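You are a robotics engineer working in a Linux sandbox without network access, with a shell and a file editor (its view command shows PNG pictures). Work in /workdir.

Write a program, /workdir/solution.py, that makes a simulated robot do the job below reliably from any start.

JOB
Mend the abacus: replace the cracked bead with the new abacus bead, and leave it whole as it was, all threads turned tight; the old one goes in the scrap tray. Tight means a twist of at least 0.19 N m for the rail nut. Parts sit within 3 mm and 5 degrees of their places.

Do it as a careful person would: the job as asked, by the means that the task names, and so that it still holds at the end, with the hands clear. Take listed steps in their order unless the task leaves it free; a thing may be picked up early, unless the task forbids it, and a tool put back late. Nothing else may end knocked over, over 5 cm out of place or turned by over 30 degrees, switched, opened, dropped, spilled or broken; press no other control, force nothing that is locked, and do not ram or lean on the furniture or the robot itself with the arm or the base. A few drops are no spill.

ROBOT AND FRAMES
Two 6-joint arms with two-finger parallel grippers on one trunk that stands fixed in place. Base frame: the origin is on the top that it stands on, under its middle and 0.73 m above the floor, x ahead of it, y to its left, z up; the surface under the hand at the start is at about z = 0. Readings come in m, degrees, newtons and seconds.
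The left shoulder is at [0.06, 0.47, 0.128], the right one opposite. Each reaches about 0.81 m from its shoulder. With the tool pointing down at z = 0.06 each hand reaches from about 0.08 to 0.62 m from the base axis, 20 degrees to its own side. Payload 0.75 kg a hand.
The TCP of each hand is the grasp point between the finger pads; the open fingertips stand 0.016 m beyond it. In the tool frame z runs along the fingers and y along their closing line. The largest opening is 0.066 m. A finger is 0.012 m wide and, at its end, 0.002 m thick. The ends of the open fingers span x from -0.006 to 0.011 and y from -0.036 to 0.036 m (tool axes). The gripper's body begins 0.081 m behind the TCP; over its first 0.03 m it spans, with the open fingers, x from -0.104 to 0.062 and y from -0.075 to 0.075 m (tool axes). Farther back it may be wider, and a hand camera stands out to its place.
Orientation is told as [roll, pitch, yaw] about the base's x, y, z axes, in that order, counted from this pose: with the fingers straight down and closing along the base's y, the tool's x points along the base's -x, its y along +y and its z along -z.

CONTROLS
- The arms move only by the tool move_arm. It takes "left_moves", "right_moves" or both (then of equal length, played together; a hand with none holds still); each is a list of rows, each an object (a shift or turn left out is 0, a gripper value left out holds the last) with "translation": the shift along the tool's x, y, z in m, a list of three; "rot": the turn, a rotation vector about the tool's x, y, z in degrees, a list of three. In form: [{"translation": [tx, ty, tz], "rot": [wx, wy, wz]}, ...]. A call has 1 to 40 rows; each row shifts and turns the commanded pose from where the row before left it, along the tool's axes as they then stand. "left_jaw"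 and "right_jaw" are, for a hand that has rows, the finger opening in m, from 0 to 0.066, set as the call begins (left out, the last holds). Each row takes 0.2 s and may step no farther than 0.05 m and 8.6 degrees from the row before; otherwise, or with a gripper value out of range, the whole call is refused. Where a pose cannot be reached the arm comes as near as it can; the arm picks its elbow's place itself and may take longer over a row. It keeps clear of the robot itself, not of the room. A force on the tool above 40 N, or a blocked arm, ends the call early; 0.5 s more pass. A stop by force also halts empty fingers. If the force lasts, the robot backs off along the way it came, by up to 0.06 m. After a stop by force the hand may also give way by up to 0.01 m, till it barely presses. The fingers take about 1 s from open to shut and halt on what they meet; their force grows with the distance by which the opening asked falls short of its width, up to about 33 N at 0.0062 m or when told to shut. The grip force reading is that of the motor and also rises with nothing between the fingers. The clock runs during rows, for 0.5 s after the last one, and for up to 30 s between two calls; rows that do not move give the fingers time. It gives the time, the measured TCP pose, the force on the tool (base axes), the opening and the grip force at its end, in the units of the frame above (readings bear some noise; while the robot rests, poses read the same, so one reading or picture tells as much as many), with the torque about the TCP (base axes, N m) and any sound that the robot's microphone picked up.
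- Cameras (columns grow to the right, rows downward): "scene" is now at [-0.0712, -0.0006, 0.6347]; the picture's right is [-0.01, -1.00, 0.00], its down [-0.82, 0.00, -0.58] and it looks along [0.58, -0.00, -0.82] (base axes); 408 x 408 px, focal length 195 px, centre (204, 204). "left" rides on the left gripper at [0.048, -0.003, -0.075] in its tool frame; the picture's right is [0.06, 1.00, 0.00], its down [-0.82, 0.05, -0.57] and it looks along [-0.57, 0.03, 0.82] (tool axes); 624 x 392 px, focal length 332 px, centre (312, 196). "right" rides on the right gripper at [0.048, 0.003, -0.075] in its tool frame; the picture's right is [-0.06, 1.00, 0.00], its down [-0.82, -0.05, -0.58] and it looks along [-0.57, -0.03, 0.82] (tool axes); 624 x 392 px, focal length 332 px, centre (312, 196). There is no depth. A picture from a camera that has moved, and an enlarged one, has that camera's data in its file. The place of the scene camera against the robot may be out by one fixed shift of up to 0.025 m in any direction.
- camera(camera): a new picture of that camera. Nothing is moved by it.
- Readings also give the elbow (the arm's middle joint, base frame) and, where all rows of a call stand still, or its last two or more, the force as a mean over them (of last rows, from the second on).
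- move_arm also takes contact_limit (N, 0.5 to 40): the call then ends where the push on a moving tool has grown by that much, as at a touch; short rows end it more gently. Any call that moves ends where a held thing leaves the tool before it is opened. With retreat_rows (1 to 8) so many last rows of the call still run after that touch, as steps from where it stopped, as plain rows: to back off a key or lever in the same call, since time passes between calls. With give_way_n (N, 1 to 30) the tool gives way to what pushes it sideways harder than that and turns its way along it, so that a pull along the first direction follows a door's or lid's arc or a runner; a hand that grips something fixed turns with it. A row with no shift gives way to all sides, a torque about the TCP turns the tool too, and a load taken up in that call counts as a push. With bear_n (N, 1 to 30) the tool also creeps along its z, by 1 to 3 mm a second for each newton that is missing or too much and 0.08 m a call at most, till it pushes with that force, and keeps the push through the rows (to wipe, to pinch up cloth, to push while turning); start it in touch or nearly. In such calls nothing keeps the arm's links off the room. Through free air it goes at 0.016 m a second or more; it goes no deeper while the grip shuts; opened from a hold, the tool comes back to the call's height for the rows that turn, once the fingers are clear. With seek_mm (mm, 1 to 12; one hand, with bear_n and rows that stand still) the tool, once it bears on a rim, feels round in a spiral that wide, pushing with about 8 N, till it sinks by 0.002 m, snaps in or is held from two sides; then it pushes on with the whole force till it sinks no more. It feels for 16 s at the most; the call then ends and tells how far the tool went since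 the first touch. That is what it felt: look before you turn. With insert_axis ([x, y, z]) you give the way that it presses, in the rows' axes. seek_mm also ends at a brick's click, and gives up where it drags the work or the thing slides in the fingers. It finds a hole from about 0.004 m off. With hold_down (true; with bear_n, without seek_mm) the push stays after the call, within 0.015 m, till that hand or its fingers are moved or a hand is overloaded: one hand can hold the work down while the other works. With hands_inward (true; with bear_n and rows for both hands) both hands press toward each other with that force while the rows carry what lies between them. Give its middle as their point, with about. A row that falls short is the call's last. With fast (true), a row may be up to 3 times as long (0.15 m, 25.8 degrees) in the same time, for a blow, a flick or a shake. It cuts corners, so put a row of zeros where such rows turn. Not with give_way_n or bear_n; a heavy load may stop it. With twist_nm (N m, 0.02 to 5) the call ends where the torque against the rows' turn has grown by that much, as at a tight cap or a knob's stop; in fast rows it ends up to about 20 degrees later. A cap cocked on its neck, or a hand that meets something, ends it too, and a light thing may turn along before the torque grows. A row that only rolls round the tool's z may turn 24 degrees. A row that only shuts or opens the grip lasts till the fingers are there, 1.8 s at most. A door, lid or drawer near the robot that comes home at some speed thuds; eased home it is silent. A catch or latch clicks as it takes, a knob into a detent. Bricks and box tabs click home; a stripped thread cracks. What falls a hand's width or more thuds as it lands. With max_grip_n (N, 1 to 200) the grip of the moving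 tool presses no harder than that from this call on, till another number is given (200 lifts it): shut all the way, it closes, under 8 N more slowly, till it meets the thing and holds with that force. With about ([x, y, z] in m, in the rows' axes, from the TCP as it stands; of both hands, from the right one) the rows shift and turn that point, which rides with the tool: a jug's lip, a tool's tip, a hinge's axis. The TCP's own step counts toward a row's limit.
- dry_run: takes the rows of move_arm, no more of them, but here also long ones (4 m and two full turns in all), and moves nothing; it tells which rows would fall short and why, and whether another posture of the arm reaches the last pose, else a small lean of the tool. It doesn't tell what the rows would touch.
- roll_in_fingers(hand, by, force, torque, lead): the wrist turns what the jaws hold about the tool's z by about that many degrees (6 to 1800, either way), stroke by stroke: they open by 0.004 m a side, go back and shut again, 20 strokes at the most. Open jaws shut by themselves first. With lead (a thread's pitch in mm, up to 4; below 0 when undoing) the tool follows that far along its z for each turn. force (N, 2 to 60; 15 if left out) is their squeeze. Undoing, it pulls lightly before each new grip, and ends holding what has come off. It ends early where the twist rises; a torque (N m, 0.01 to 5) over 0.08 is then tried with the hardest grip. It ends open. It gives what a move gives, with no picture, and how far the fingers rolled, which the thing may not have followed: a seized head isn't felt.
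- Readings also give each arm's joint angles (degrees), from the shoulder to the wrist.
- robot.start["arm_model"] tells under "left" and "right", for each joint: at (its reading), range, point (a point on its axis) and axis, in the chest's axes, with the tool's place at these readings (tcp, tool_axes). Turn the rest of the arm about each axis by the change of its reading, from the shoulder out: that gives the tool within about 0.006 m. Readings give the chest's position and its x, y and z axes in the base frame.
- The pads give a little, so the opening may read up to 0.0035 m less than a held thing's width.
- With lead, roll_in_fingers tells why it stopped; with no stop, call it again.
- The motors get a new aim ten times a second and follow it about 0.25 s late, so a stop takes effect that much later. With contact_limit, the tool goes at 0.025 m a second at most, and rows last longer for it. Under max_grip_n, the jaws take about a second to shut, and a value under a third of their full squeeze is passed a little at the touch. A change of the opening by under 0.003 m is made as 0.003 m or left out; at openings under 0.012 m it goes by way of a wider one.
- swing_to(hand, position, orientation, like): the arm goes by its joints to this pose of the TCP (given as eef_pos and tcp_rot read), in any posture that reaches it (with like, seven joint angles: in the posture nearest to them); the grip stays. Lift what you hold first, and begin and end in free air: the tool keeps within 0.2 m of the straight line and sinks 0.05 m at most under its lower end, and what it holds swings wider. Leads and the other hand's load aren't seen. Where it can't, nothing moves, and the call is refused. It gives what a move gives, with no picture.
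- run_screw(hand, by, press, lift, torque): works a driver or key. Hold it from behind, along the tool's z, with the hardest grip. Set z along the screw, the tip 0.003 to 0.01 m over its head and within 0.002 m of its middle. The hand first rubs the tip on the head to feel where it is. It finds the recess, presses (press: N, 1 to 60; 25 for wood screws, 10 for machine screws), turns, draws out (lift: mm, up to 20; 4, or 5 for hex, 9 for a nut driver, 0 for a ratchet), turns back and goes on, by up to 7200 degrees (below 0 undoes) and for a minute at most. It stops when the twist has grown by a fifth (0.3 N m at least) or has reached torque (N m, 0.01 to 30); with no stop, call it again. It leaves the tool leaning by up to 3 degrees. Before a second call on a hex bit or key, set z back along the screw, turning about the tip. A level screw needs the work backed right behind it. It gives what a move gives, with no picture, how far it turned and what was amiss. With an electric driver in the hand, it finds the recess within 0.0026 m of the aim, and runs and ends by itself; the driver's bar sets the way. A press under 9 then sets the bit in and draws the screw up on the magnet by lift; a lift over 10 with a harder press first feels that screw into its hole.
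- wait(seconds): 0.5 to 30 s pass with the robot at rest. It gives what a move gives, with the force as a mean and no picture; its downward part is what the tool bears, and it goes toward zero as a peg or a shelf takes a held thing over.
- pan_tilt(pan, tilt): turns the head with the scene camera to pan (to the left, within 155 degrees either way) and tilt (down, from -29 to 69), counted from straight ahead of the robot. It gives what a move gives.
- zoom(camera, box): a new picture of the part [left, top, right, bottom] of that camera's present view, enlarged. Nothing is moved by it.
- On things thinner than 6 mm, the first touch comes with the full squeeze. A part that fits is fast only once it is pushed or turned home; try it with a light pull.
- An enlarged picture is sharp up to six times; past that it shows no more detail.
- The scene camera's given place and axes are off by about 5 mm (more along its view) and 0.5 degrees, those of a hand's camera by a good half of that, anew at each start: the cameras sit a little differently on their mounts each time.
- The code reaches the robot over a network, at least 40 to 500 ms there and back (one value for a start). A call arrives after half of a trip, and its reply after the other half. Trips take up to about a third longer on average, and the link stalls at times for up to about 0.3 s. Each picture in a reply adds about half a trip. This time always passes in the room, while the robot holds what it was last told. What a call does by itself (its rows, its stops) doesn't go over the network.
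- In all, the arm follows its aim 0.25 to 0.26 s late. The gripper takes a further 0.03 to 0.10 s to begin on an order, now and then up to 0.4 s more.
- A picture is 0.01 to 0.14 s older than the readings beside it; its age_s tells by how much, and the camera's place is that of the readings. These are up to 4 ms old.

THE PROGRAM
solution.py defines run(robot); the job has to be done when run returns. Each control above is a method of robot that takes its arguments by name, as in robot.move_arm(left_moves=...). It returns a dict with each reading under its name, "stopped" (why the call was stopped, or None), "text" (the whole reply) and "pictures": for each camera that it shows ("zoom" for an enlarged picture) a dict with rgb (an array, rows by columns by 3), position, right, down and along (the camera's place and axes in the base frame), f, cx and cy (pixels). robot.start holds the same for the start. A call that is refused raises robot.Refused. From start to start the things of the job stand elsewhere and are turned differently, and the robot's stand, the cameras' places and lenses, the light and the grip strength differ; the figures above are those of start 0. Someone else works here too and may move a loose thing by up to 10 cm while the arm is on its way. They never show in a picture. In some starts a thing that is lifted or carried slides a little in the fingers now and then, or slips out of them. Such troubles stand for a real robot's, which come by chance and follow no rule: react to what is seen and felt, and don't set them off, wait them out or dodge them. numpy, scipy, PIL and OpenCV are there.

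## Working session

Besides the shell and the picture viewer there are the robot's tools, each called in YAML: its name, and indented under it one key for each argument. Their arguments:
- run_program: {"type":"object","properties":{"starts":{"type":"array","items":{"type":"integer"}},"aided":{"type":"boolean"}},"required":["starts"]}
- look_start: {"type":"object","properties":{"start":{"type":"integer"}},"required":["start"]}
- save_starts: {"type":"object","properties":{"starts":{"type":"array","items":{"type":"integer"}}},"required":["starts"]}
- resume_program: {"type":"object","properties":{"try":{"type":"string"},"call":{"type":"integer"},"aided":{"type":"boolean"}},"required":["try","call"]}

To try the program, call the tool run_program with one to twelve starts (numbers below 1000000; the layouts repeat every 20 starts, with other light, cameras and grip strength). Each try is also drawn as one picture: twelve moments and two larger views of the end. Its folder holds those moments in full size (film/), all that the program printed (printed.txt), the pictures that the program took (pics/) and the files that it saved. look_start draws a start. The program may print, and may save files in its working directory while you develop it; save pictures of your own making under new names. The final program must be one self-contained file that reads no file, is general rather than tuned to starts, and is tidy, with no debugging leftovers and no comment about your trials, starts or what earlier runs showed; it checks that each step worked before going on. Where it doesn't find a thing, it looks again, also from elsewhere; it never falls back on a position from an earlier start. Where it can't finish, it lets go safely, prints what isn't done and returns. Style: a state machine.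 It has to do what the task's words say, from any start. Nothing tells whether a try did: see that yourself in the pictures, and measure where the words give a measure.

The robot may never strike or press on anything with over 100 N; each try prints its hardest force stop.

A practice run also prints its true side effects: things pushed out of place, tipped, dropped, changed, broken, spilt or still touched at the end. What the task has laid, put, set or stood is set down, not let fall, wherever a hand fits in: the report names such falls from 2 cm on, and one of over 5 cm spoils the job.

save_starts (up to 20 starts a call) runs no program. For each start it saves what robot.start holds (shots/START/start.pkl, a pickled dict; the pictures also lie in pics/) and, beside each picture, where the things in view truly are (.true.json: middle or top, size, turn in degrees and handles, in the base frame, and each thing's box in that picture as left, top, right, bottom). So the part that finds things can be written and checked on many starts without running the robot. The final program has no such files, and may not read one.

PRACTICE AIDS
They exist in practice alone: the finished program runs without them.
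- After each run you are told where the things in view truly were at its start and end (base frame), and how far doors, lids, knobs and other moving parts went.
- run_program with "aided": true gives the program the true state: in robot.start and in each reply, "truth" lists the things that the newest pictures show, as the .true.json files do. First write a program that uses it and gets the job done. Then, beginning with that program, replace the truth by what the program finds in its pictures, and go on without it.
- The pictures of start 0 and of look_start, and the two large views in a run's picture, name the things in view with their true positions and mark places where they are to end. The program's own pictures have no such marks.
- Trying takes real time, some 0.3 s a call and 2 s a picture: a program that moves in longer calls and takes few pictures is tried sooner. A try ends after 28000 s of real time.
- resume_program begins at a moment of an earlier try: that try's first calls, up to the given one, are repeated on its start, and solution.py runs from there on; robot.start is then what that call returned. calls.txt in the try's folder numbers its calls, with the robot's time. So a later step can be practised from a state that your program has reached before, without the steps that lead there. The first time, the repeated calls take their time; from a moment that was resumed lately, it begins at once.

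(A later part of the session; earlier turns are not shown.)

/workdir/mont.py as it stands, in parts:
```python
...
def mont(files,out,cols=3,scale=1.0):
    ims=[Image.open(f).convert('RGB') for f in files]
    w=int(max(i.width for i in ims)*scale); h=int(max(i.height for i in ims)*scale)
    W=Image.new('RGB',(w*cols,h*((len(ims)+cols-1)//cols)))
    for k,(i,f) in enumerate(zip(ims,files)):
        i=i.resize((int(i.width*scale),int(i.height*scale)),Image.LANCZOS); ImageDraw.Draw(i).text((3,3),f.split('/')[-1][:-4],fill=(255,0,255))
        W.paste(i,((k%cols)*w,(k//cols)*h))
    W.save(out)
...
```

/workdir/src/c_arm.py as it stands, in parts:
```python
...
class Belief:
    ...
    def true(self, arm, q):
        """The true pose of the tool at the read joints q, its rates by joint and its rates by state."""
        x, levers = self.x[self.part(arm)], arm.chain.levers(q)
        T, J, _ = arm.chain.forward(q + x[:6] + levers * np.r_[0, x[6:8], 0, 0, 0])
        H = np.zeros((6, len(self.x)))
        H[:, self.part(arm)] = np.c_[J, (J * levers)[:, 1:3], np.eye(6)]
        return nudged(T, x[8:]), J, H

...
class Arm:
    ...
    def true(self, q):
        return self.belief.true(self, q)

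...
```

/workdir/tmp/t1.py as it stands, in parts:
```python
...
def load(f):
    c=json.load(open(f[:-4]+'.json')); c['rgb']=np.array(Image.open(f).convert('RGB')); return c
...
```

```bash
cd /workdir && cat src/x0.py src/x2.py src/x3.py src/x4.py tmp/t1.py mont.py tmp/d2.py
```

```text
import pickle
np.set_printoptions(precision=2,suppress=True,linewidth=200)
class Lab:
    def __init__(s,robot):
        s.robot=robot; B=[t['centre'] for t in robot.start['truth'] if t['name']=='abacus beam'][0]
        s.belief=Belief(B[0],B[1],0); s.belief.P[:3,:3]=np.diag([.0004,.0004,.001])**2
        s.arms={h:Arm(robot,h,s.belief) for h in HANDS}; s.cols=[[BEAD]*4 for k in range(5)]; s.cols[2][1]=HIDDEN; s.rail=True; s.nuts={-1:0,1:0}; s.log=[]
        for h,a in s.arms.items():
            a.mount,sh=fit_mount(a.told_mount,[(Picture(robot.start['pictures'][h]),a.width)])
            s.belief.learn(a.true(a.q)[2][:3],np.zeros(3),np.eye(3)*.006**2)
    def bodies(s,a):
        return [(add_stand(Shape()),inv(a.eye)@s.belief.stand),(add_frame(Shape(),s.cols,s.rail,s.nuts),inv(a.eye)@s.belief.frame)]
    def sight(s,a,pic=None,others=(),tag=''):
        pic=pic or a.picture(); b=s.belief; o='sight '+tag
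        def spread(H): return 1.5*np.sqrt(np.diag(H@b.P@H.T))+np.array([.0015]*3+[.006]*3)
        H=b.against(a,False); sp=spread(H)
        if sp[:3].max()>.004 or sp[3:].max()>.02:
            F=Fit(pic,add_frame(add_stand(Shape()),s.cols,s.rail,s.nuts),inv(a.eye)@b.stand,sp,others,pivot=apply(inv(b.stand),a.T[:3,3])).search().refine()
            o+=' all %.2f %d'%(F.share,F.count)
            if F.share>.55 and F.count>60: b.learn(H,-F.offset,40*np.linalg.inv(F.information)+np.diag([.001]*3+[.003]*3)**2)
        for loose in (0,1):
            B=s.bodies(a); H=b.against(a,loose); sh,G=B.pop(loose)
            F=Fit(pic,sh,G,spread(H),B+list(others),pivot=apply(inv(G),inv(a.mount)[:3,3])).refine()
            o+=' | %.2f %d '%(F.share,F.count)+str(F.offset[:3]*1000)
            if F.share>.55 and F.count>25: b.learn(H,-F.offset,4*np.linalg.inv(F.information)+np.diag([.0002]*3+[.001]*3)**2)
        print(o,'play',b.x[3:6]*1000)
        s.log.append((tag,a.hand,a.mount,a.width,inv(a.eye)@b.frame,pic.told,a.T))
        return pic
    def go(s,a,T,jaw=None,pace=.025,**kw):
        a.line(T,pace,jaw); t=a.reply['time_s']; m0=a.miss(T,(0,0,0))[0]; st=a.reply['stopped']; ok=a.settle(T,**kw); m=a.miss(T,(0,0,0))[0]
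        print('go',st,ok,'%.1fs'%(a.reply['time_s']-t),m0[:3]*1000,m[:3]*1000,np.degrees(m[3:]))
    def travel(s,a,T,jaw=None,z=.235):
        now=a.T; p0,p1=now[:3,3],T[:3,3]; y0=a.chain.azimuth(p0)+wrap(heading(now)-a.chain.azimuth(p0)); y1=a.chain.azimuth(p1)+wrap(heading(T)-a.chain.azimuth(p1))
        way=np.array([[*p0,y0],[*p0[:2],max(z,p0[2]),y0],[*p1[:2],max(z,p1[2]),y1],[*p1,y1]]); P=[]
        for u,v in zip(way,way[1:]):
            n=int(max(np.linalg.norm((v-u)[:3])/.03,abs((v-u)[3])/.13))+1
            P+=[u+(v-u)*(k+1)/n for k in range(n)]+[v]
        a.follow([a.chain.within_reach(grasp_pose(p[:3],p[3])) for p in P],jaw)
        if a.reply['stopped']: print('travel stopped',a.reply['stopped'])
def short(r): return '\n'.join(l for l in r['text'].split('\n') if not l.startswith(('right_','right j','chest','head','left_elbow','left j','truth')))[:900]
def run(robot):
    L=Lab(robot); a=L.arms['left']; b=L.arms['right']; A=L.belief.stand; X,Y=A[:2,3]
    try: main(robot,L,a,b,A,X,Y)
    finally: pickle.dump(L.log,open('log.pkl','wb'))
def main(robot,L,a,b,A,X,Y):
    park={'left':grasp_pose((.25,.42,.32),-.3),'right':grasp_pose((.25,-.42,.32),.3)}
    L.travel(b,park['right'])
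    for p,yaw in (((-.06,.02,.24),-.3),((-.03,.12,.24),-1.2)):
        L.travel(a,a.chain.within_reach(A@grasp_pose(p,yaw))); L.sight(a)
    for side in (1,-1):
        c=a
        if side<0 and Y<.06:
            L.travel(a,park['left']); c=b
            for p,yaw in (((-.06,-.02,.24),.3),((-.03,-.12,.24),1.2)):
                L.travel(c,c.chain.within_reach(A@grasp_pose(p,yaw))); L.sight(c)
        az=c.chain.azimuth(apply(A,(0,side*.096,0)))
        R=c.chain.within_reach(grasp_pose(apply(A,(0,side*.096,.193)),az))[:3,:3]; print('side',side,c.hand,'lean',np.degrees(np.arccos(-R[2,2])))
        def at(h,roll=0): return pose(apply(L.belief.frame,(0,side*.096,.170+h))-R[:,2]*.011,R@rot(UP*roll))
        L.travel(c,c.chain.within_reach(at(.03)),.04); L.sight(c); L.go(c,at(0),pace=.01); L.sight(c); L.go(c,at(0))
        for ang in (150,-150): print(robot.dry_run(**{c.hand+'_moves':[{'rot':[0,0,ang/10]}]*10})['text'][:200])
        half=np.radians(150); c.roll(half,.036,0); h=0; L.nuts.pop(side)
        for k in range(18):
            y0=c.q[5]; ok=c.roll(-2*half,0); h+=.00083; r=c.reply
            print(k,'t',r['time_s'],r['stopped'],'turned %.0f'%np.degrees(c.q[5]-y0),'w',c.width,'M',r[c.hand+'_moment'],c.miss(at(h,-half),(0,0,0))[0][:3]*1000,[l for l in r['text'].split('\n') if 'sound' in l])
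            if k>=7:
                T0=c.T; c.line(nudged(T0,np.array([0,0,.005,0,0,0]))); up=c.T[2,3]-T0[2,3]; print('  pull',up*1000,c.reply[c.hand+'_force'],c.reply['stopped'])
                L.belief.jolt(); pic=c.picture()
                F=Fit(pic,Shape().nut((0,0,0)),inv(c.eye)@L.belief.frame@pose((0,side*.096,.163+h+up)),[.002]*3+[.03]*3,L.bodies(c)).search((5,2.5)).refine(); print('  nut %.2f %d'%(F.share,F.count),apply(inv(L.belief.frame)@c.eye,F.T[:3,3])*1000)
                if up>.003:
                    c.line(nudged(T0,np.array([0,0,.01,0,0,0]))); up=c.T[2,3]-T0[2,3]; print('  pull2',up*1000,c.reply[c.hand+'_force']); c.picture()
                    if up>.007: break
                c.line(T0)
            c.roll(2*half,.036,3)
            if k%2: L.go(c,at(h,half),across=.0015,height=.002)
        c.line(c.chain.within_reach(nudged(c.T,np.array([0,0,.02,0,0,0])))); c.picture()
        spot=np.array([X-.12 if X>.25 else X+.13,Y+side*.1+(.08 if c is a else 0),.0175])
        az=c.chain.azimuth(spot); yaw=-np.pi/2 if c is a else np.pi/2
        L.travel(c,grasp_pose(spot+(0,0,.03),yaw)); c.picture(); L.go(c,grasp_pose(spot,yaw),across=.003,pace=.008,tries=2); c.picture(); c.grip(.045); c.picture()
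        L.travel(c,c.chain.within_reach(A@grasp_pose((0,side*.096+(.0 if c is a else 0),.215),yaw)),.066); L.belief.jolt(); L.sight(c,tag='stud'); robot.zoom(camera=c.hand,box=[234,110,390,208])
        if c is b: L.travel(b,park['right'])
    def at(z,y=0): return a.chain.within_reach(L.belief.frame@grasp_pose((0,y,z),-np.pi/2))
    L.travel(a,at(.21),.05); L.sight(a); L.go(a,at(.166,.002),pace=.01); L.sight(a,tag='rail'); a.grip(0); print(short(a.reply)); L.sight(a,tag='railgrip')
    T=a.T
    for dz in (.006,.014,.03,.05):
        a.line(nudged(T,np.array([0,0,dz,0,0,0])),.004); print('lift',dz,(a.T-T)[:3,3]*1000,a.reply['left_force'],a.reply['stopped'],a.width); a.picture()
    L.rail=False
    spot=np.array([X-.17 if X>.3 else X+.19,Y+.1,.018]); yaw=-np.pi/2
    L.travel(a,grasp_pose(spot+(0,0,.03),yaw)); a.picture(); L.go(a,grasp_pose(spot,yaw),across=.003,pace=.008,tries=2); a.picture(); a.grip(.05); a.picture()
    L.belief.jolt()
    for p,yaw in (((0,0,.2),-np.pi/2),((-.03,.03,.2),-.6),((-.03,.09,.2),-.3)):
        L.travel(a,a.chain.within_reach(A@grasp_pose(p,yaw)),.066); L.sight(a,tag='open'); robot.zoom(camera='left',box=[208,160,416,291])

import pickle
np.set_printoptions(precision=2,suppress=True,linewidth=200)
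def run(robot):
    belief=Belief(); arms={h:Arm(robot,h,belief) for h in HANDS}; log=[]
    B=np.array([t['centre'] for t in robot.start['truth'] if t['name']=='abacus beam'][0])
    def travel(a,T,z):
        ok=a.follow(a.route(a.T,T,z)); log.append(('travel',a.hand,ok,a.reply['stopped'],a.miss(a.chain.within_reach(T))[0],a.bias))
        if not ok: print(a.reply['stopped'])
    def shot(a,tag): a.picture(); log.append((tag,a.hand,a.q,a.width))
    for h,a in arms.items():
        a.set_aim(); s=1 if h=='left' else -1
        travel(a,grasp_pose((.25,.42*s,.32),-.3*s),.32)
    robot.pan_tilt(pan=0,tilt=62); pic=Picture(robot.camera(camera='scene')['pictures']['scene'])
    u=pic.pixels(apply(inv(pic.told),[(x,y,0) for x in (0,.62) for y in (-.45,.45)])); c=(u.min(0)+u.max(0))/2; r=min(np.ptp(u,axis=0).max()/2,200); c=np.clip(c,r,408-r)
    robot.zoom(camera='scene',box=np.r_[c-r,c+r].round().tolist())
    c=pic.pixels(apply(inv(pic.told),B+(0,0,.02))); r=pic.f*.26
    robot.zoom(camera='scene',box=np.r_[c-r,c+r].round().tolist())
    for h in ('right','left'):
        a=arms[h]; s=1 if h=='left' else -1; shot(a,'park'); az=a.chain.azimuth(B); d=np.linalg.norm((B-a.chain.shoulder)[:2])
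        travel(a,grasp_pose((*(a.chain.shoulder[:2]+min(d-.08,.45)*np.array([np.cos(az),np.sin(az)])),.25),az),.3); shot(a,'cal1')
        if h=='right':
            travel(a,grasp_pose((.25,.42*s,.32),-.3*s),.3); continue
        travel(a,grasp_pose((B[0]-.05,B[1]+.02,.24),-.3),.24); shot(a,'cal2')
        travel(a,grasp_pose((B[0]+.07,B[1]+.12,.3),-1.3),.3); shot(a,'behind')
    if abs(B[0]-.188)<.01 and abs(B[1]-.15)<.01:
        for yaw in (-1.57,0,-.8,-2.6):
            for z in (.24,.03):
                T0=a.chain.forward(a.aim)[0]; o=[]
                for y in (.2,.17,.15,.13,.11,.09,.07,.05):
                    T=grasp_pose((.08,y,z),yaw); d=gap(inv(T0)@T,np.eye(4))
                    t=robot.dry_run(left_moves=[{'translation':d[:3].tolist(),'rot':np.degrees(d[3:]).tolist()}])['text']
                    if 'every row' not in t: break
                log.append(('pole',yaw,z,y,t))
    pickle.dump((B,log),open('log.pkl','wb'))

import pickle,re
np.set_printoptions(precision=3,suppress=True,linewidth=200)
def run(robot):
    belief=Belief(); arms={h:Arm(robot,h,belief) for h in HANDS}; log=[]
    for h,a in arms.items():
        a.set_aim(); s=1 if h=='left' else -1
        a.follow(a.route(a.T,grasp_pose((.25,.42*s,.32),-.3*s),.32))
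    for h,s in (('left',1),('right',-1)):
      a=arms[h]; a.follow(a.route(a.T,grasp_pose((.3,.25*s,.3),-.8*s),.3)); a.set_aim()
      for z in (.02,.24) if h=='left' else (.02,):
        for yaw in (-1.57,0,-3.1,1.) if h=='left' else (-1.57,0):
            o=[]
            for y in (.35,.3,.25,.2,.15,.1,.05,0,-.05,-.1):
                x0=.3 if y>.04 else .24 if y>-.06 else .18
                P=[a.chain.forward(a.aim)[0],a.chain.within_reach(grasp_pose((x0,y*s,z),yaw*s)),a.chain.within_reach(grasp_pose((-.1,y*s,z),yaw*s))]
                rows=[]
                for u,v in zip(P,P[1:]):
                    d=gap(inv(u)@v,np.eye(4)); rows.append({'translation':d[:3].tolist(),'rot':np.degrees(d[3:]).tolist()})
                t=robot.dry_run(**{h+'_moves':rows})['text']; log.append((h,z,yaw,y,t))
                m=re.search(r'row 2: ([^;]*); short by ([\d.]+)',t)
                o.append('  ok  ' if not m else '%.3f%s'%(-.1+float(m[2]),'*' if 'row 1' in t else ' ' if 'body' in m[1] else '?'))
            print(h[0],z,'%5.2f'%yaw,*o)
      a.follow(a.route(a.T,grasp_pose((.25,.42*s,.32),-.3*s),.32))
    pickle.dump(log,open('log.pkl','wb'))
import pickle,glob,json,time,sys
exec(open('src/a_geom.py').read()+open('src/b_vision.py').read())
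from PIL import Image
np.set_printoptions(precision=2,suppress=True,linewidth=200)
def load(f):
    c=json.load(open(f[:-4]+'.json')); c['rgb']=np.array(Image.open(f).convert('RGB')); return c
def draw(pic,fits,sc=1):
    im=cv2.resize(np.where(pic.blind[...,None],pic.rgb*.6+[0,0,60],pic.rgb).astype(np.uint8),None,fx=sc,fy=sc,interpolation=cv2.INTER_CUBIC)
    for F in fits:
        if not hasattr(F,'debug'): continue
        P,n,fo,tr,good=F.debug; u=pic.pixels(apply(F.T,P))
        for a,g in zip(u,good): cv2.circle(im,tuple(np.round((a+.5)*sc-.5).astype(int).tolist()),sc//2,(0,255,255) if g else (255,0,255),-1)
    return im
def tile(ims,cols,out='tmp/a.png'):
    h=max(i.shape[0] for i in ims); w=max(i.shape[1] for i in ims); W=np.zeros((h*((len(ims)+cols-1)//cols),w*cols,3),np.uint8)
    for k,i in enumerate(ims): W[k//cols*h:k//cols*h+i.shape[0],k%cols*w:k%cols*w+i.shape[1]]=i
    Image.fromarray(W).save(out)
COL=[[BEAD]*4 for k in range(5)]; COL[2][1]=HIDDEN
if __name__=='__main__':
  out=[]
  for d in sys.argv[1:]:
    d='runs/'+d; B,L=pickle.load(open(d+'/log.pkl','rb')); A=pose([B[0],B[1],0]); ims=[]
    mounts={}
    for h in ('left','right'):
        fs=sorted(glob.glob(d+f'/pics/*_{h}.png'))[:4 if '004' in d else 2]
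        mounts[h],sh=fit_mount(nominal_mount(h),[(Picture(load(f)),.066) for f in fs]); g=gap(mounts[h],nominal_mount(h)); print(h,g[:3]*1000,np.degrees(g[3:]),sh)
    for f in sorted(glob.glob(d+'/pics/*.png')):
        h=f[:-4].split('_')[-1]
        if h not in mounts or ('005' in d and 0<int(f.split('/')[-1][:3])<25): continue
        pic=Picture(load(f)); pic.hide_fingers(mounts[h],.066); t=time.time()
        tool=pic.told@inv(nominal_mount(h)); G=inv(tool@mounts[h])@A
        F=Fit(pic,abacus_shape(COL,True,(-1,1)),G,[.005]*3+[.05]*3,pivot=apply(inv(A),pic.told[:3,3])).search().refine()
        g=gap(A@inv(F.T)@inv(mounts[h]),tool)
        print(f[-13:],tool[:3,3]*1000,'%.2f %4d %.1fs'%(F.share,F.count,time.time()-t),g[:3]*1000,np.degrees(g[3:]))
        if F.count>50: ims.append(draw(pic,[F])); out.append((f,h,mounts[h],F.T,F.share,F.count,A))
    tile(ims,3,'tmp/%s.png'%d[5:])
  pickle.dump(out,open('tmp/fits.pkl','wb'))
import sys,glob
from PIL import Image, ImageDraw
def mont(files,out,cols=3,scale=1.0):
    ims=[Image.open(f).convert('RGB') for f in files]
    w=int(max(i.width for i in ims)*scale); h=int(max(i.height for i in ims)*scale)
    W=Image.new('RGB',(w*cols,h*((len(ims)+cols-1)//cols)))
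    for k,(i,f) in enumerate(zip(ims,files)):
        i=i.resize((int(i.width*scale),int(i.height*scale)),Image.LANCZOS); ImageDraw.Draw(i).text((3,3),f.split('/')[-1][:-4],fill=(255,0,255))
        W.paste(i,((k%cols)*w,(k//cols)*h))
    W.save(out)
if __name__=='__main__':
    d=glob.glob('runs/'+sys.argv[1])[0]; cols=int(sys.argv[2]); sc=float(sys.argv[3])
    fs=[glob.glob(f'{d}/pics/{int(n):03d}_*.png')[0] for n in sys.argv[4:]]
    mont(fs,'tmp/a.png',cols,sc)
exec(open('tmp/dims.py').read().split("if __name__=='__main__':\n    items")[0])
def entries(d):
    L=pickle.load(open(d+'/log.pkl','rb')); out=[]
    for f in sorted(glob.glob(d+'/pics/*.png')):
        c=json.load(open(f[:-4]+'.json'))
        for e in L:
            if np.linalg.norm(e[5][:3,3]-c['position'])<2.5e-4 and np.linalg.norm(e[5][:3,2]-c['along'])<2e-3: out.append((f,e)); break
    return out
if __name__=='__main__':
  items=[]
  for d in ('runs/008_start0','runs/008_start4'):
    for f,e in entries(d):
        if e[0]=='open':
            pic=Picture(load(f),tab if 'zoom' in f else None); tab=pic.table; pic.hide_fingers(e[2],e[3])
            items.append([pic,lambda:add_frame(add_stand(Shape()),COL,False,{}),e[4]]); print(f)
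  adjust(items,'rod_r rod_top rod_tip rod_cone stud_r stud_top stud_tip stud_cone bead_r bead_flat bead_band frame_x frame_y post_y rail_z'.split(),5,.002)
  tile([draw(it[0],[Fit(it[0],it[1](),it[2],[.005]*3+[.05]*3,creases=True).refine((3,))]) for it in items[:6]],3)
```

View /workdir/tmp/scenes.png

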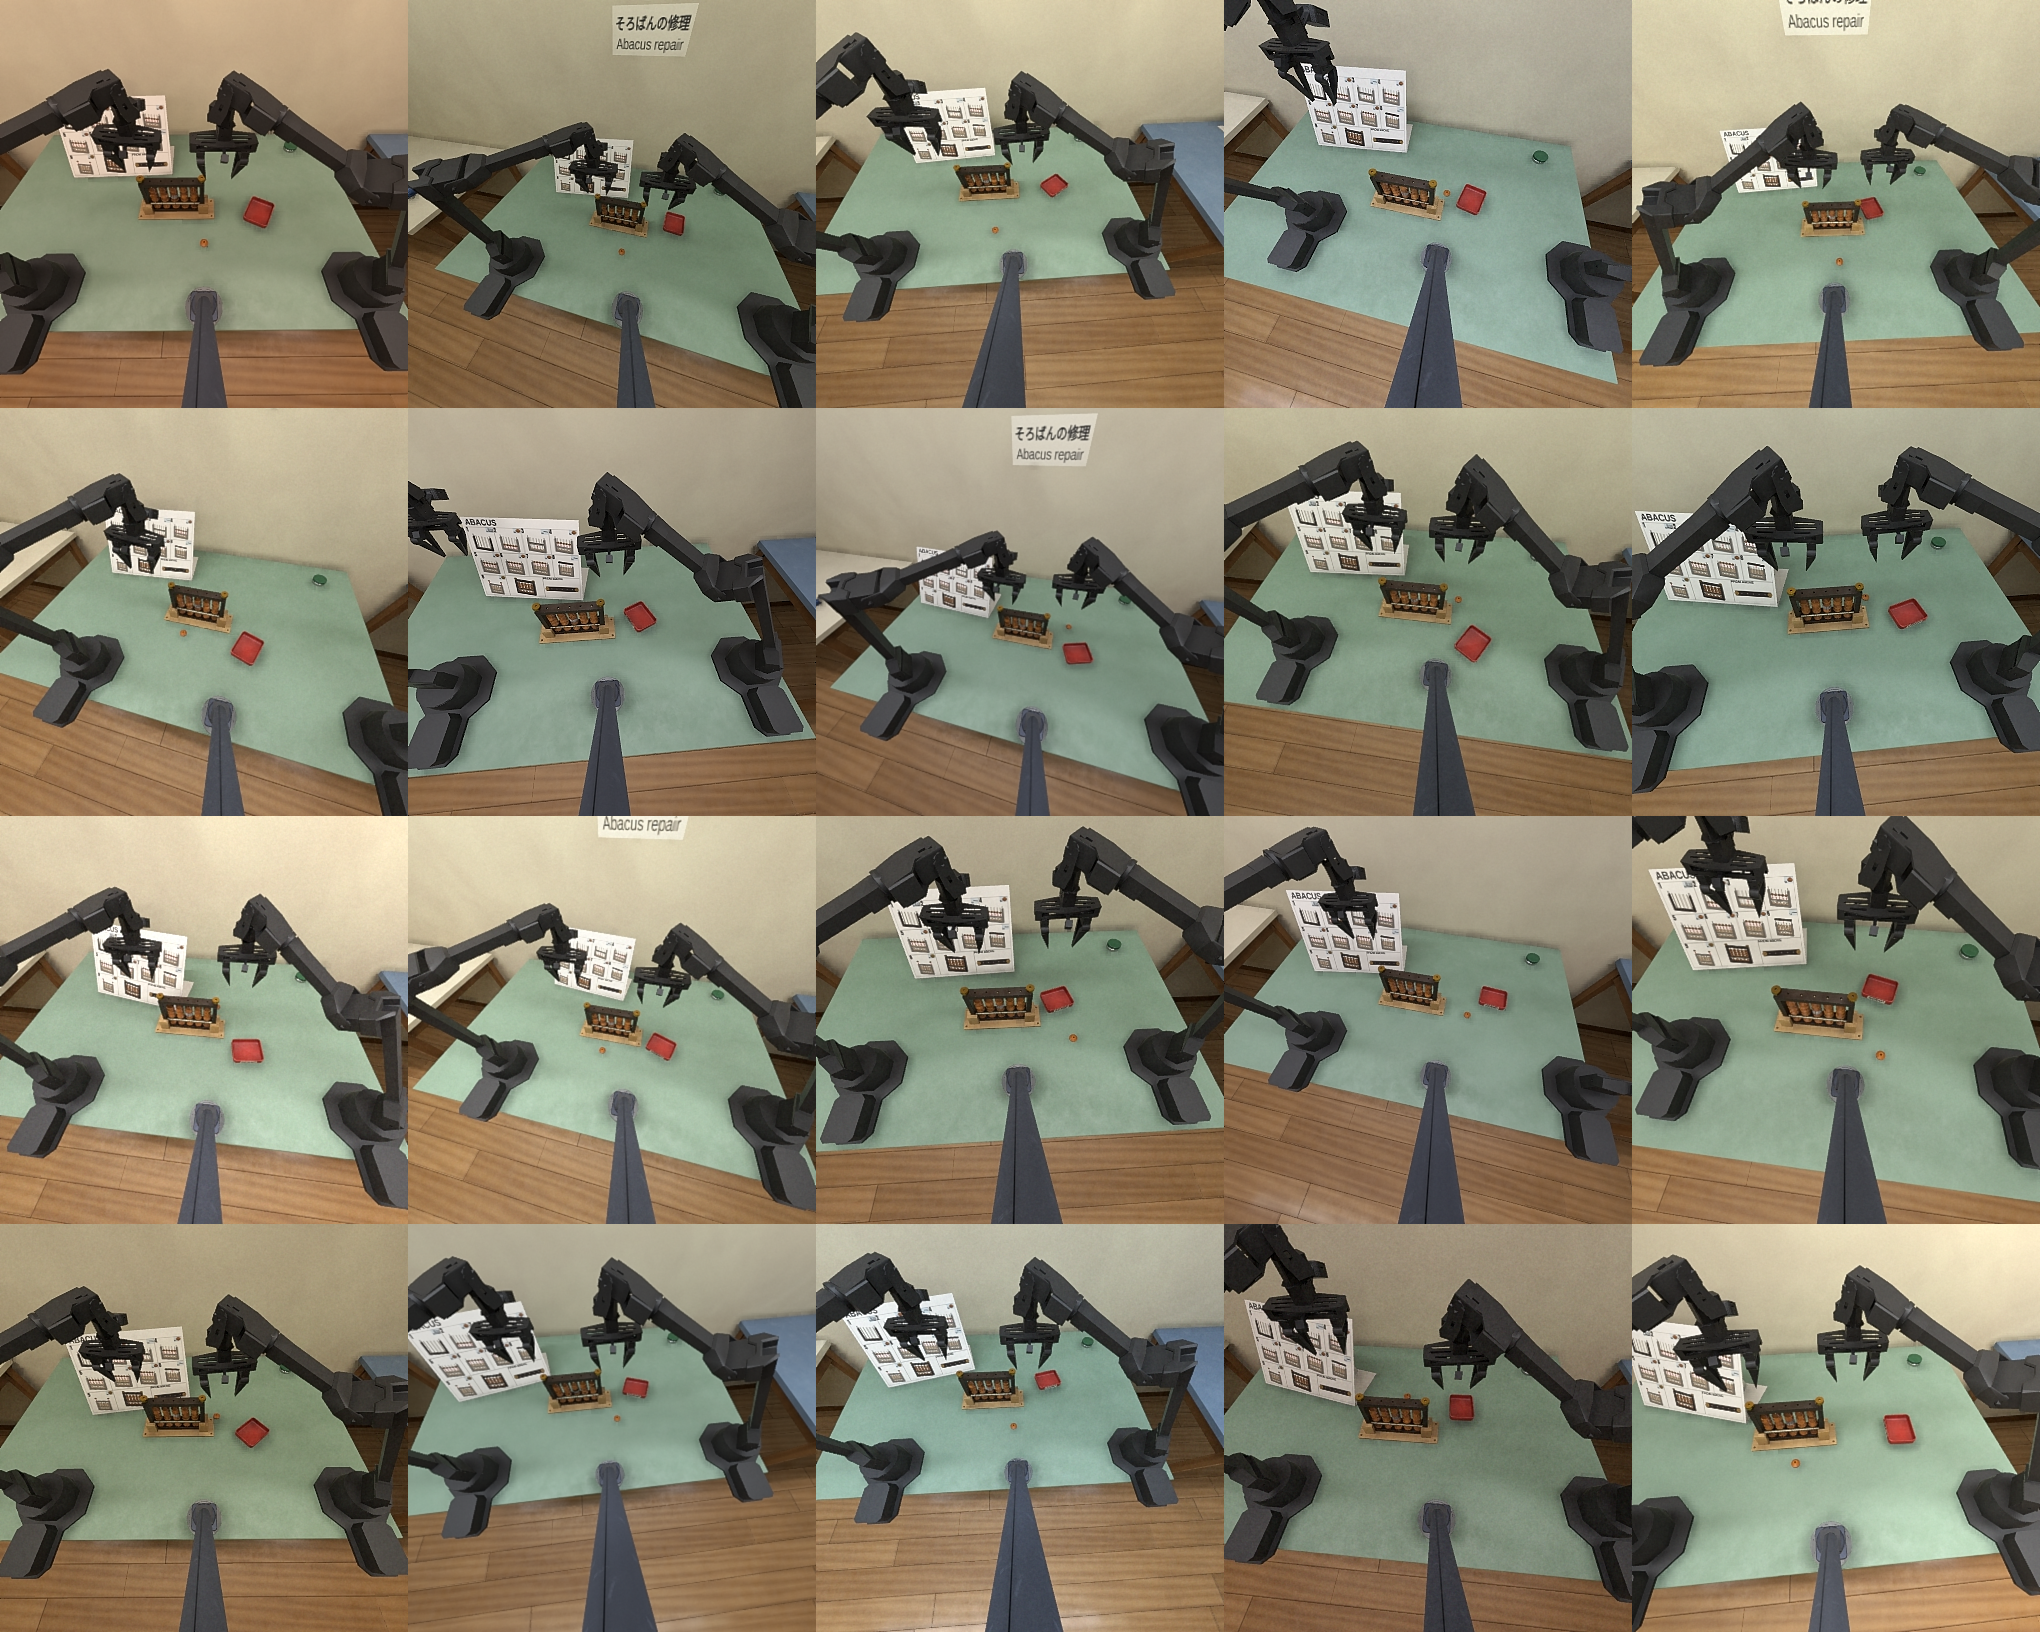

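```bash
cd /workdir && ls runs/009_start6/pics runs/008_start4/pics | head -120; cat runs/009_start6/calls.txt | head -40; python3 - <<'E'
import pickle
L=pickle.load(open('runs/010_start3/log.pkl','rb'))
for e in L[:14]: print(e[:4], e[4][:600].replace('\n',' | '))
E
```

```text
runs/008_start4/pics:
000_left.json
000_left.png
000_right.json
000_right.png
000_scene.json
000_scene.png
004_left.json
004_left.png
006_left.json
006_left.png
009_left.json
009_left.png
012_left.json
012_left.png
045_left.json
045_left.png
047_left.json
047_left.png
049_left.json
049_left.png
052_left.json
052_left.png
054_left.json
054_left.png
056_left.json
056_left.png
059_left.json
059_left.png
060_zoom.json
060_zoom.png
064_right.json
064_right.png
066_right.json
066_right.png
069_right.json
069_right.png
072_right.json
072_right.png
105_right.json
105_right.png
107_right.json
107_right.png
109_right.json
109_right.png
111_right.json
111_right.png
114_right.json
114_right.png
116_right.json
116_right.png
118_right.json
118_right.png
119_zoom.json
119_zoom.png
123_left.json
123_left.png
128_left.json
128_left.png
130_left.json
130_left.png
133_left.json
133_left.png
135_left.json
135_left.png
137_left.json
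137_left.png
139_left.json
139_left.png
141_left.json
141_left.png
146_left.json
146_left.png
148_left.json
148_left.png
150_left.json
150_left.png
151_zoom.json
151_zoom.png
154_left.json
154_left.png
155_zoom.json
155_zoom.png
157_left.json
157_left.png
158_zoom.json
158_zoom.png

runs/009_start6/pics:
000_left.json
000_left.png
000_right.json
000_right.png
000_scene.json
000_scene.png
007_scene.json
007_scene.png
008_zoom.json
008_zoom.png
009_zoom.json
009_zoom.png
010_right.json
010_right.png
012_right.json
012_right.png
015_left.json
015_left.png
017_left.json
017_left.png
020_left.json
020_left.png
022_left.json
022_left.png
1 0.9 s swing_to
2 3.9 s move_arm
3 4.7 s swing_to
4 9.3 s move_arm
5 10.4 s pan_tilt
6 10.5 s camera
7 10.6 s zoom
8 10.7 s zoom
9 10.8 s camera
10 15.1 s move_arm
11 15.2 s camera
12 19.5 s move_arm
13 19.6 s camera
14 23.0 s move_arm
15 23.1 s camera
16 25.3 s move_arm
17 25.4 s camera
18 28.9 s move_arm
19 28.9 s camera
('left', 0.02, -1.57, 0.35) left hand would fall short: row 2 (row 2: the arm would meet the robot's body; short by 0.286 m and 0.0 degrees; no clear posture reaches the last pose from here)
('left', 0.02, -1.57, 0.3) left hand would fall short: row 2 (row 2: the arm would meet the robot's body; short by 0.2 m and 0.0 degrees; no clear posture reaches the last pose from here)
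('left', 0.02, -1.57, 0.25) left hand would fall short: row 2 (row 2: the arm would meet the robot's body; short by 0.211 m and 0.0 degrees; no clear posture reaches the last pose from here)
('left', 0.02, -1.57, 0.2) left hand would fall short: row 2 (row 2: the arm would meet the robot's body; short by 0.224 m and 0.0 degrees; no clear posture reaches the last pose from here)
('left', 0.02, -1.57, 0.15) left hand would fall short: row 2 (row 2: the arm would meet the robot's body; short by 0.235 m and 0.0 degrees; no clear posture reaches the last pose from here)
('left', 0.02, -1.57, 0.1) left hand would fall short: row 2 (row 2: the arm would meet the robot's body; short by 0.247 m and 0.0 degrees; no clear posture reaches the last pose from here)
('left', 0.02, -1.57, 0.05) left hand would fall short: row 2 (row 2: the arm would meet the robot's body; short by 0.258 m and 0.0 degrees; no clear posture reaches the last pose from here)
('left', 0.02, -1.57, 0) left hand would fall short: row 2 (row 2: the arm would meet the robot's body; short by 0.27 m and 0.0 degrees; no clear posture reaches the last pose from here)
('left', 0.02, -1.57, -0.05) left hand would fall short: row 2 (row 2: the arm would meet the robot's body; short by 0.282 m and 0.0 degrees; no clear posture reaches the last pose from here)
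('left', 0.02, -1.57, -0.1) left hand would fall short: row 1, 2 (row 1: the arm would meet the robot's body; short by 0.031 m and 3.0 degrees; no clear posture reaches the last pose from here)
('left', 0.02, 0, 0.35) left hand would fall short: row 2 (row 2: the arm would meet the robot's body; short by 0.288 m and 0.0 degrees; no clear posture reaches the last pose from here)
('left', 0.02, 0, 0.3) left hand would fall short: row 2 (row 2: the arm would meet the robot's body; short by 0.2 m and 0.0 degrees; no clear posture reaches the last pose from here)
('left', 0.02, 0, 0.25) left hand would fall short: row 2 (row 2: the arm would meet the robot's body; short by 0.211 m and 0.0 degrees; no clear posture reaches the last pose from here)
('left', 0.02, 0, 0.2) left hand would fall short: row 2 (row 2: the arm would meet the robot's body; short by 0.224 m and 0.0 degrees; no clear posture reaches the last pose from here)
```

```bash
cd /workdir && python3 - <<'E'
import glob
from mont import mont
fs=[]
for s in (3,4,6,8,10,12,14,18):
    z=sorted(glob.glob(f'runs/009_start{s}/pics/*zoom*.png')); fs+=[z[0]]
mont(fs,'tmp/a.png',4,1.0)
from PIL import Image
print(Image.open(fs[0]).size)
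E
```

```text
(408, 408)
```

View /workdir/tmp/a.png

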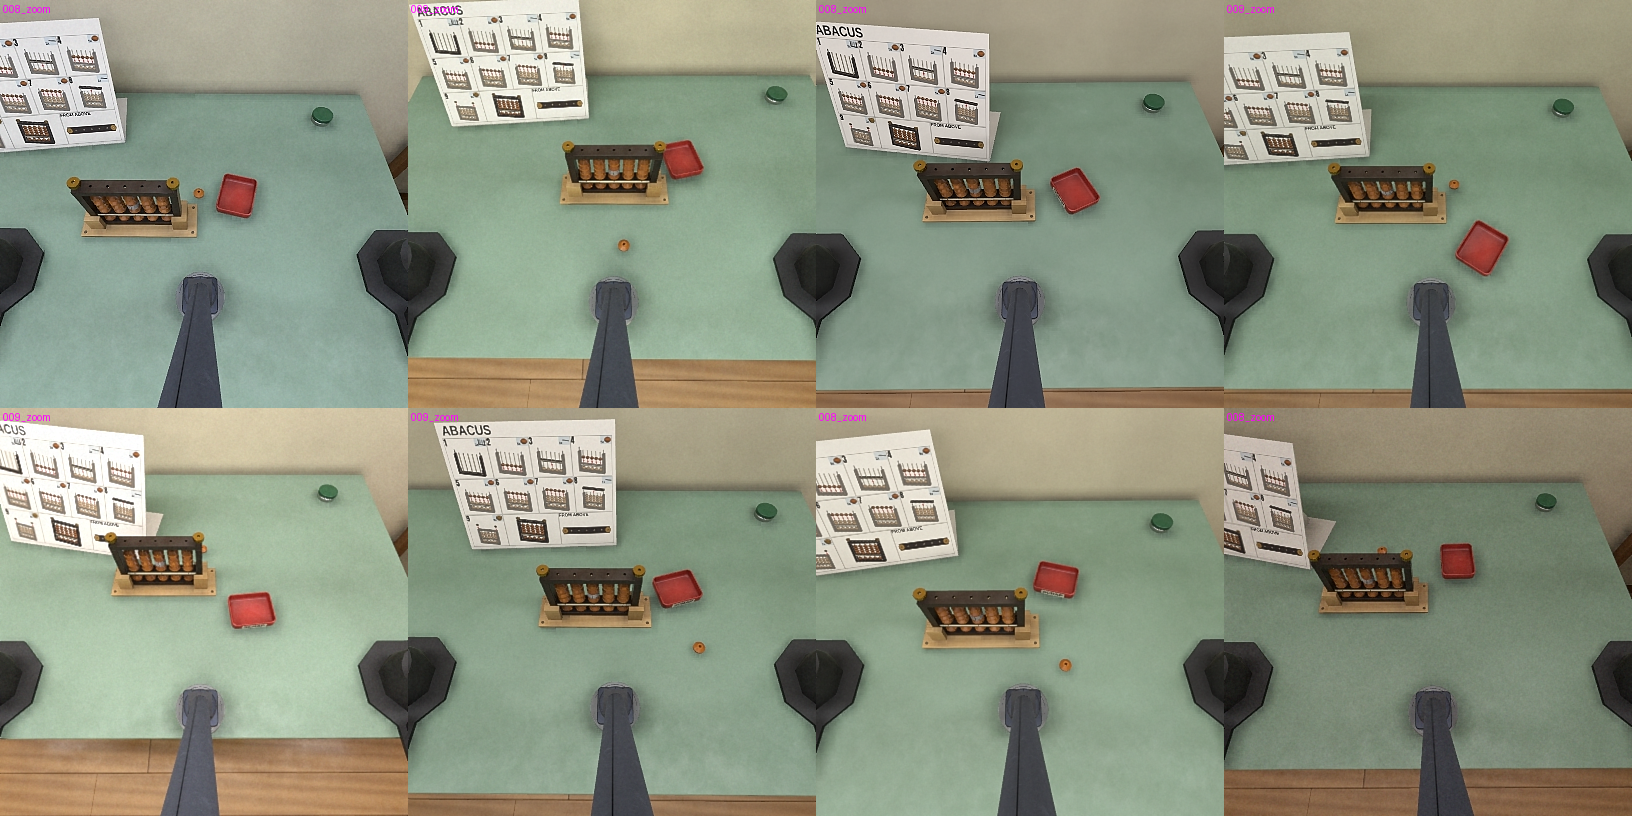

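```bash
cd /workdir
python3 - <<'E'
import json,glob,pickle
import numpy as np
for s in range(20):
    D={}
    for f in glob.glob(f'shots/{s}/pics/*.true.json'):
        j=json.load(open(f)); j=j if isinstance(j,list) else j.get('things',j)
        for t in j: D[t['name']]=t
    if s==0: print(list(D)); print([D[k] for k in D if 'leaf' in k or 'tray' in k])
    o='%2d '%s
    for k in D:
        if any(w in k for w in ('leaf','tray','new','beam')):
            t=D[k]; o+=' | %s %s %s'%(k[:8],np.round(t.get('centre',t.get('top'))[:2],3),t.get('turn',t.get('yaw',t.get('yaw_deg'))))
    print(o)
E
python3 - <<'E'
import glob,sys
sys.path.insert(0,'/workdir')
from mont import mont
fs=[]
for s in (6,18,10):
    fs+=sorted(glob.glob(f'/workdir/runs/009_start{s}/pics/*_right.png'))[1:3]+sorted(glob.glob(f'/workdir/runs/009_start{s}/pics/*_left.png'))[1:]
mont(fs,'/workdir/tmp/a.png',3,.9)
E
```

```text
['abacus bead', 'abacus beam']
[]
 0  | abacus b [0.338 0.1  ] -90.0
 1  | abacus b [0.338 0.1  ] -90.0
 2  | abacus b [0.338 0.1  ] -90.0
 3  | abacus b [0.188 0.15 ] -90.0 | leaflet [0.51  0.445] -84.0
 4  | abacus b [0.288 0.   ] -90.0
 5  | abacus b [0.338 0.15 ] -90.0
 6  | abacus b [0.238 0.1  ] -90.0 | leaflet [0.499 0.278] -98.0 | scrap tr [ 0.274 -0.142] -155.0
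 7  | abacus b [0.338 0.1  ] -90.0
 8  | abacus b [0.238 0.1  ] -90.0 | scrap tr [ 0.126 -0.12 ] 146.0 | leaflet [0.483 0.392] -86.0
 9  | abacus b [0.288 0.   ] -90.0
10  | abacus b [0.338 0.1  ] -90.0
11  | abacus b [0.288 0.1  ] -90.0
12  | abacus b [0.238 0.05 ] -90.0 | scrap tr [ 0.302 -0.162] -74.0 | leaflet [0.546 0.211] -87.0
13  | abacus b [0.288 0.15 ] -90.0 | leaflet [0.487 0.451] -80.0 | scrap tr [ 0.367 -0.186] -96.0
14  | abacus b [0.188 0.1  ] -90.0
15  | abacus b [0.338 0.1  ] -90.0
16  | abacus b [0.338 0.1  ] -90.0
17  | abacus b [0.338 0.1  ] -90.0
18  | abacus b [0.288 0.15 ] -90.0
19  | abacus b [0.338 0.1  ] -90.0
```

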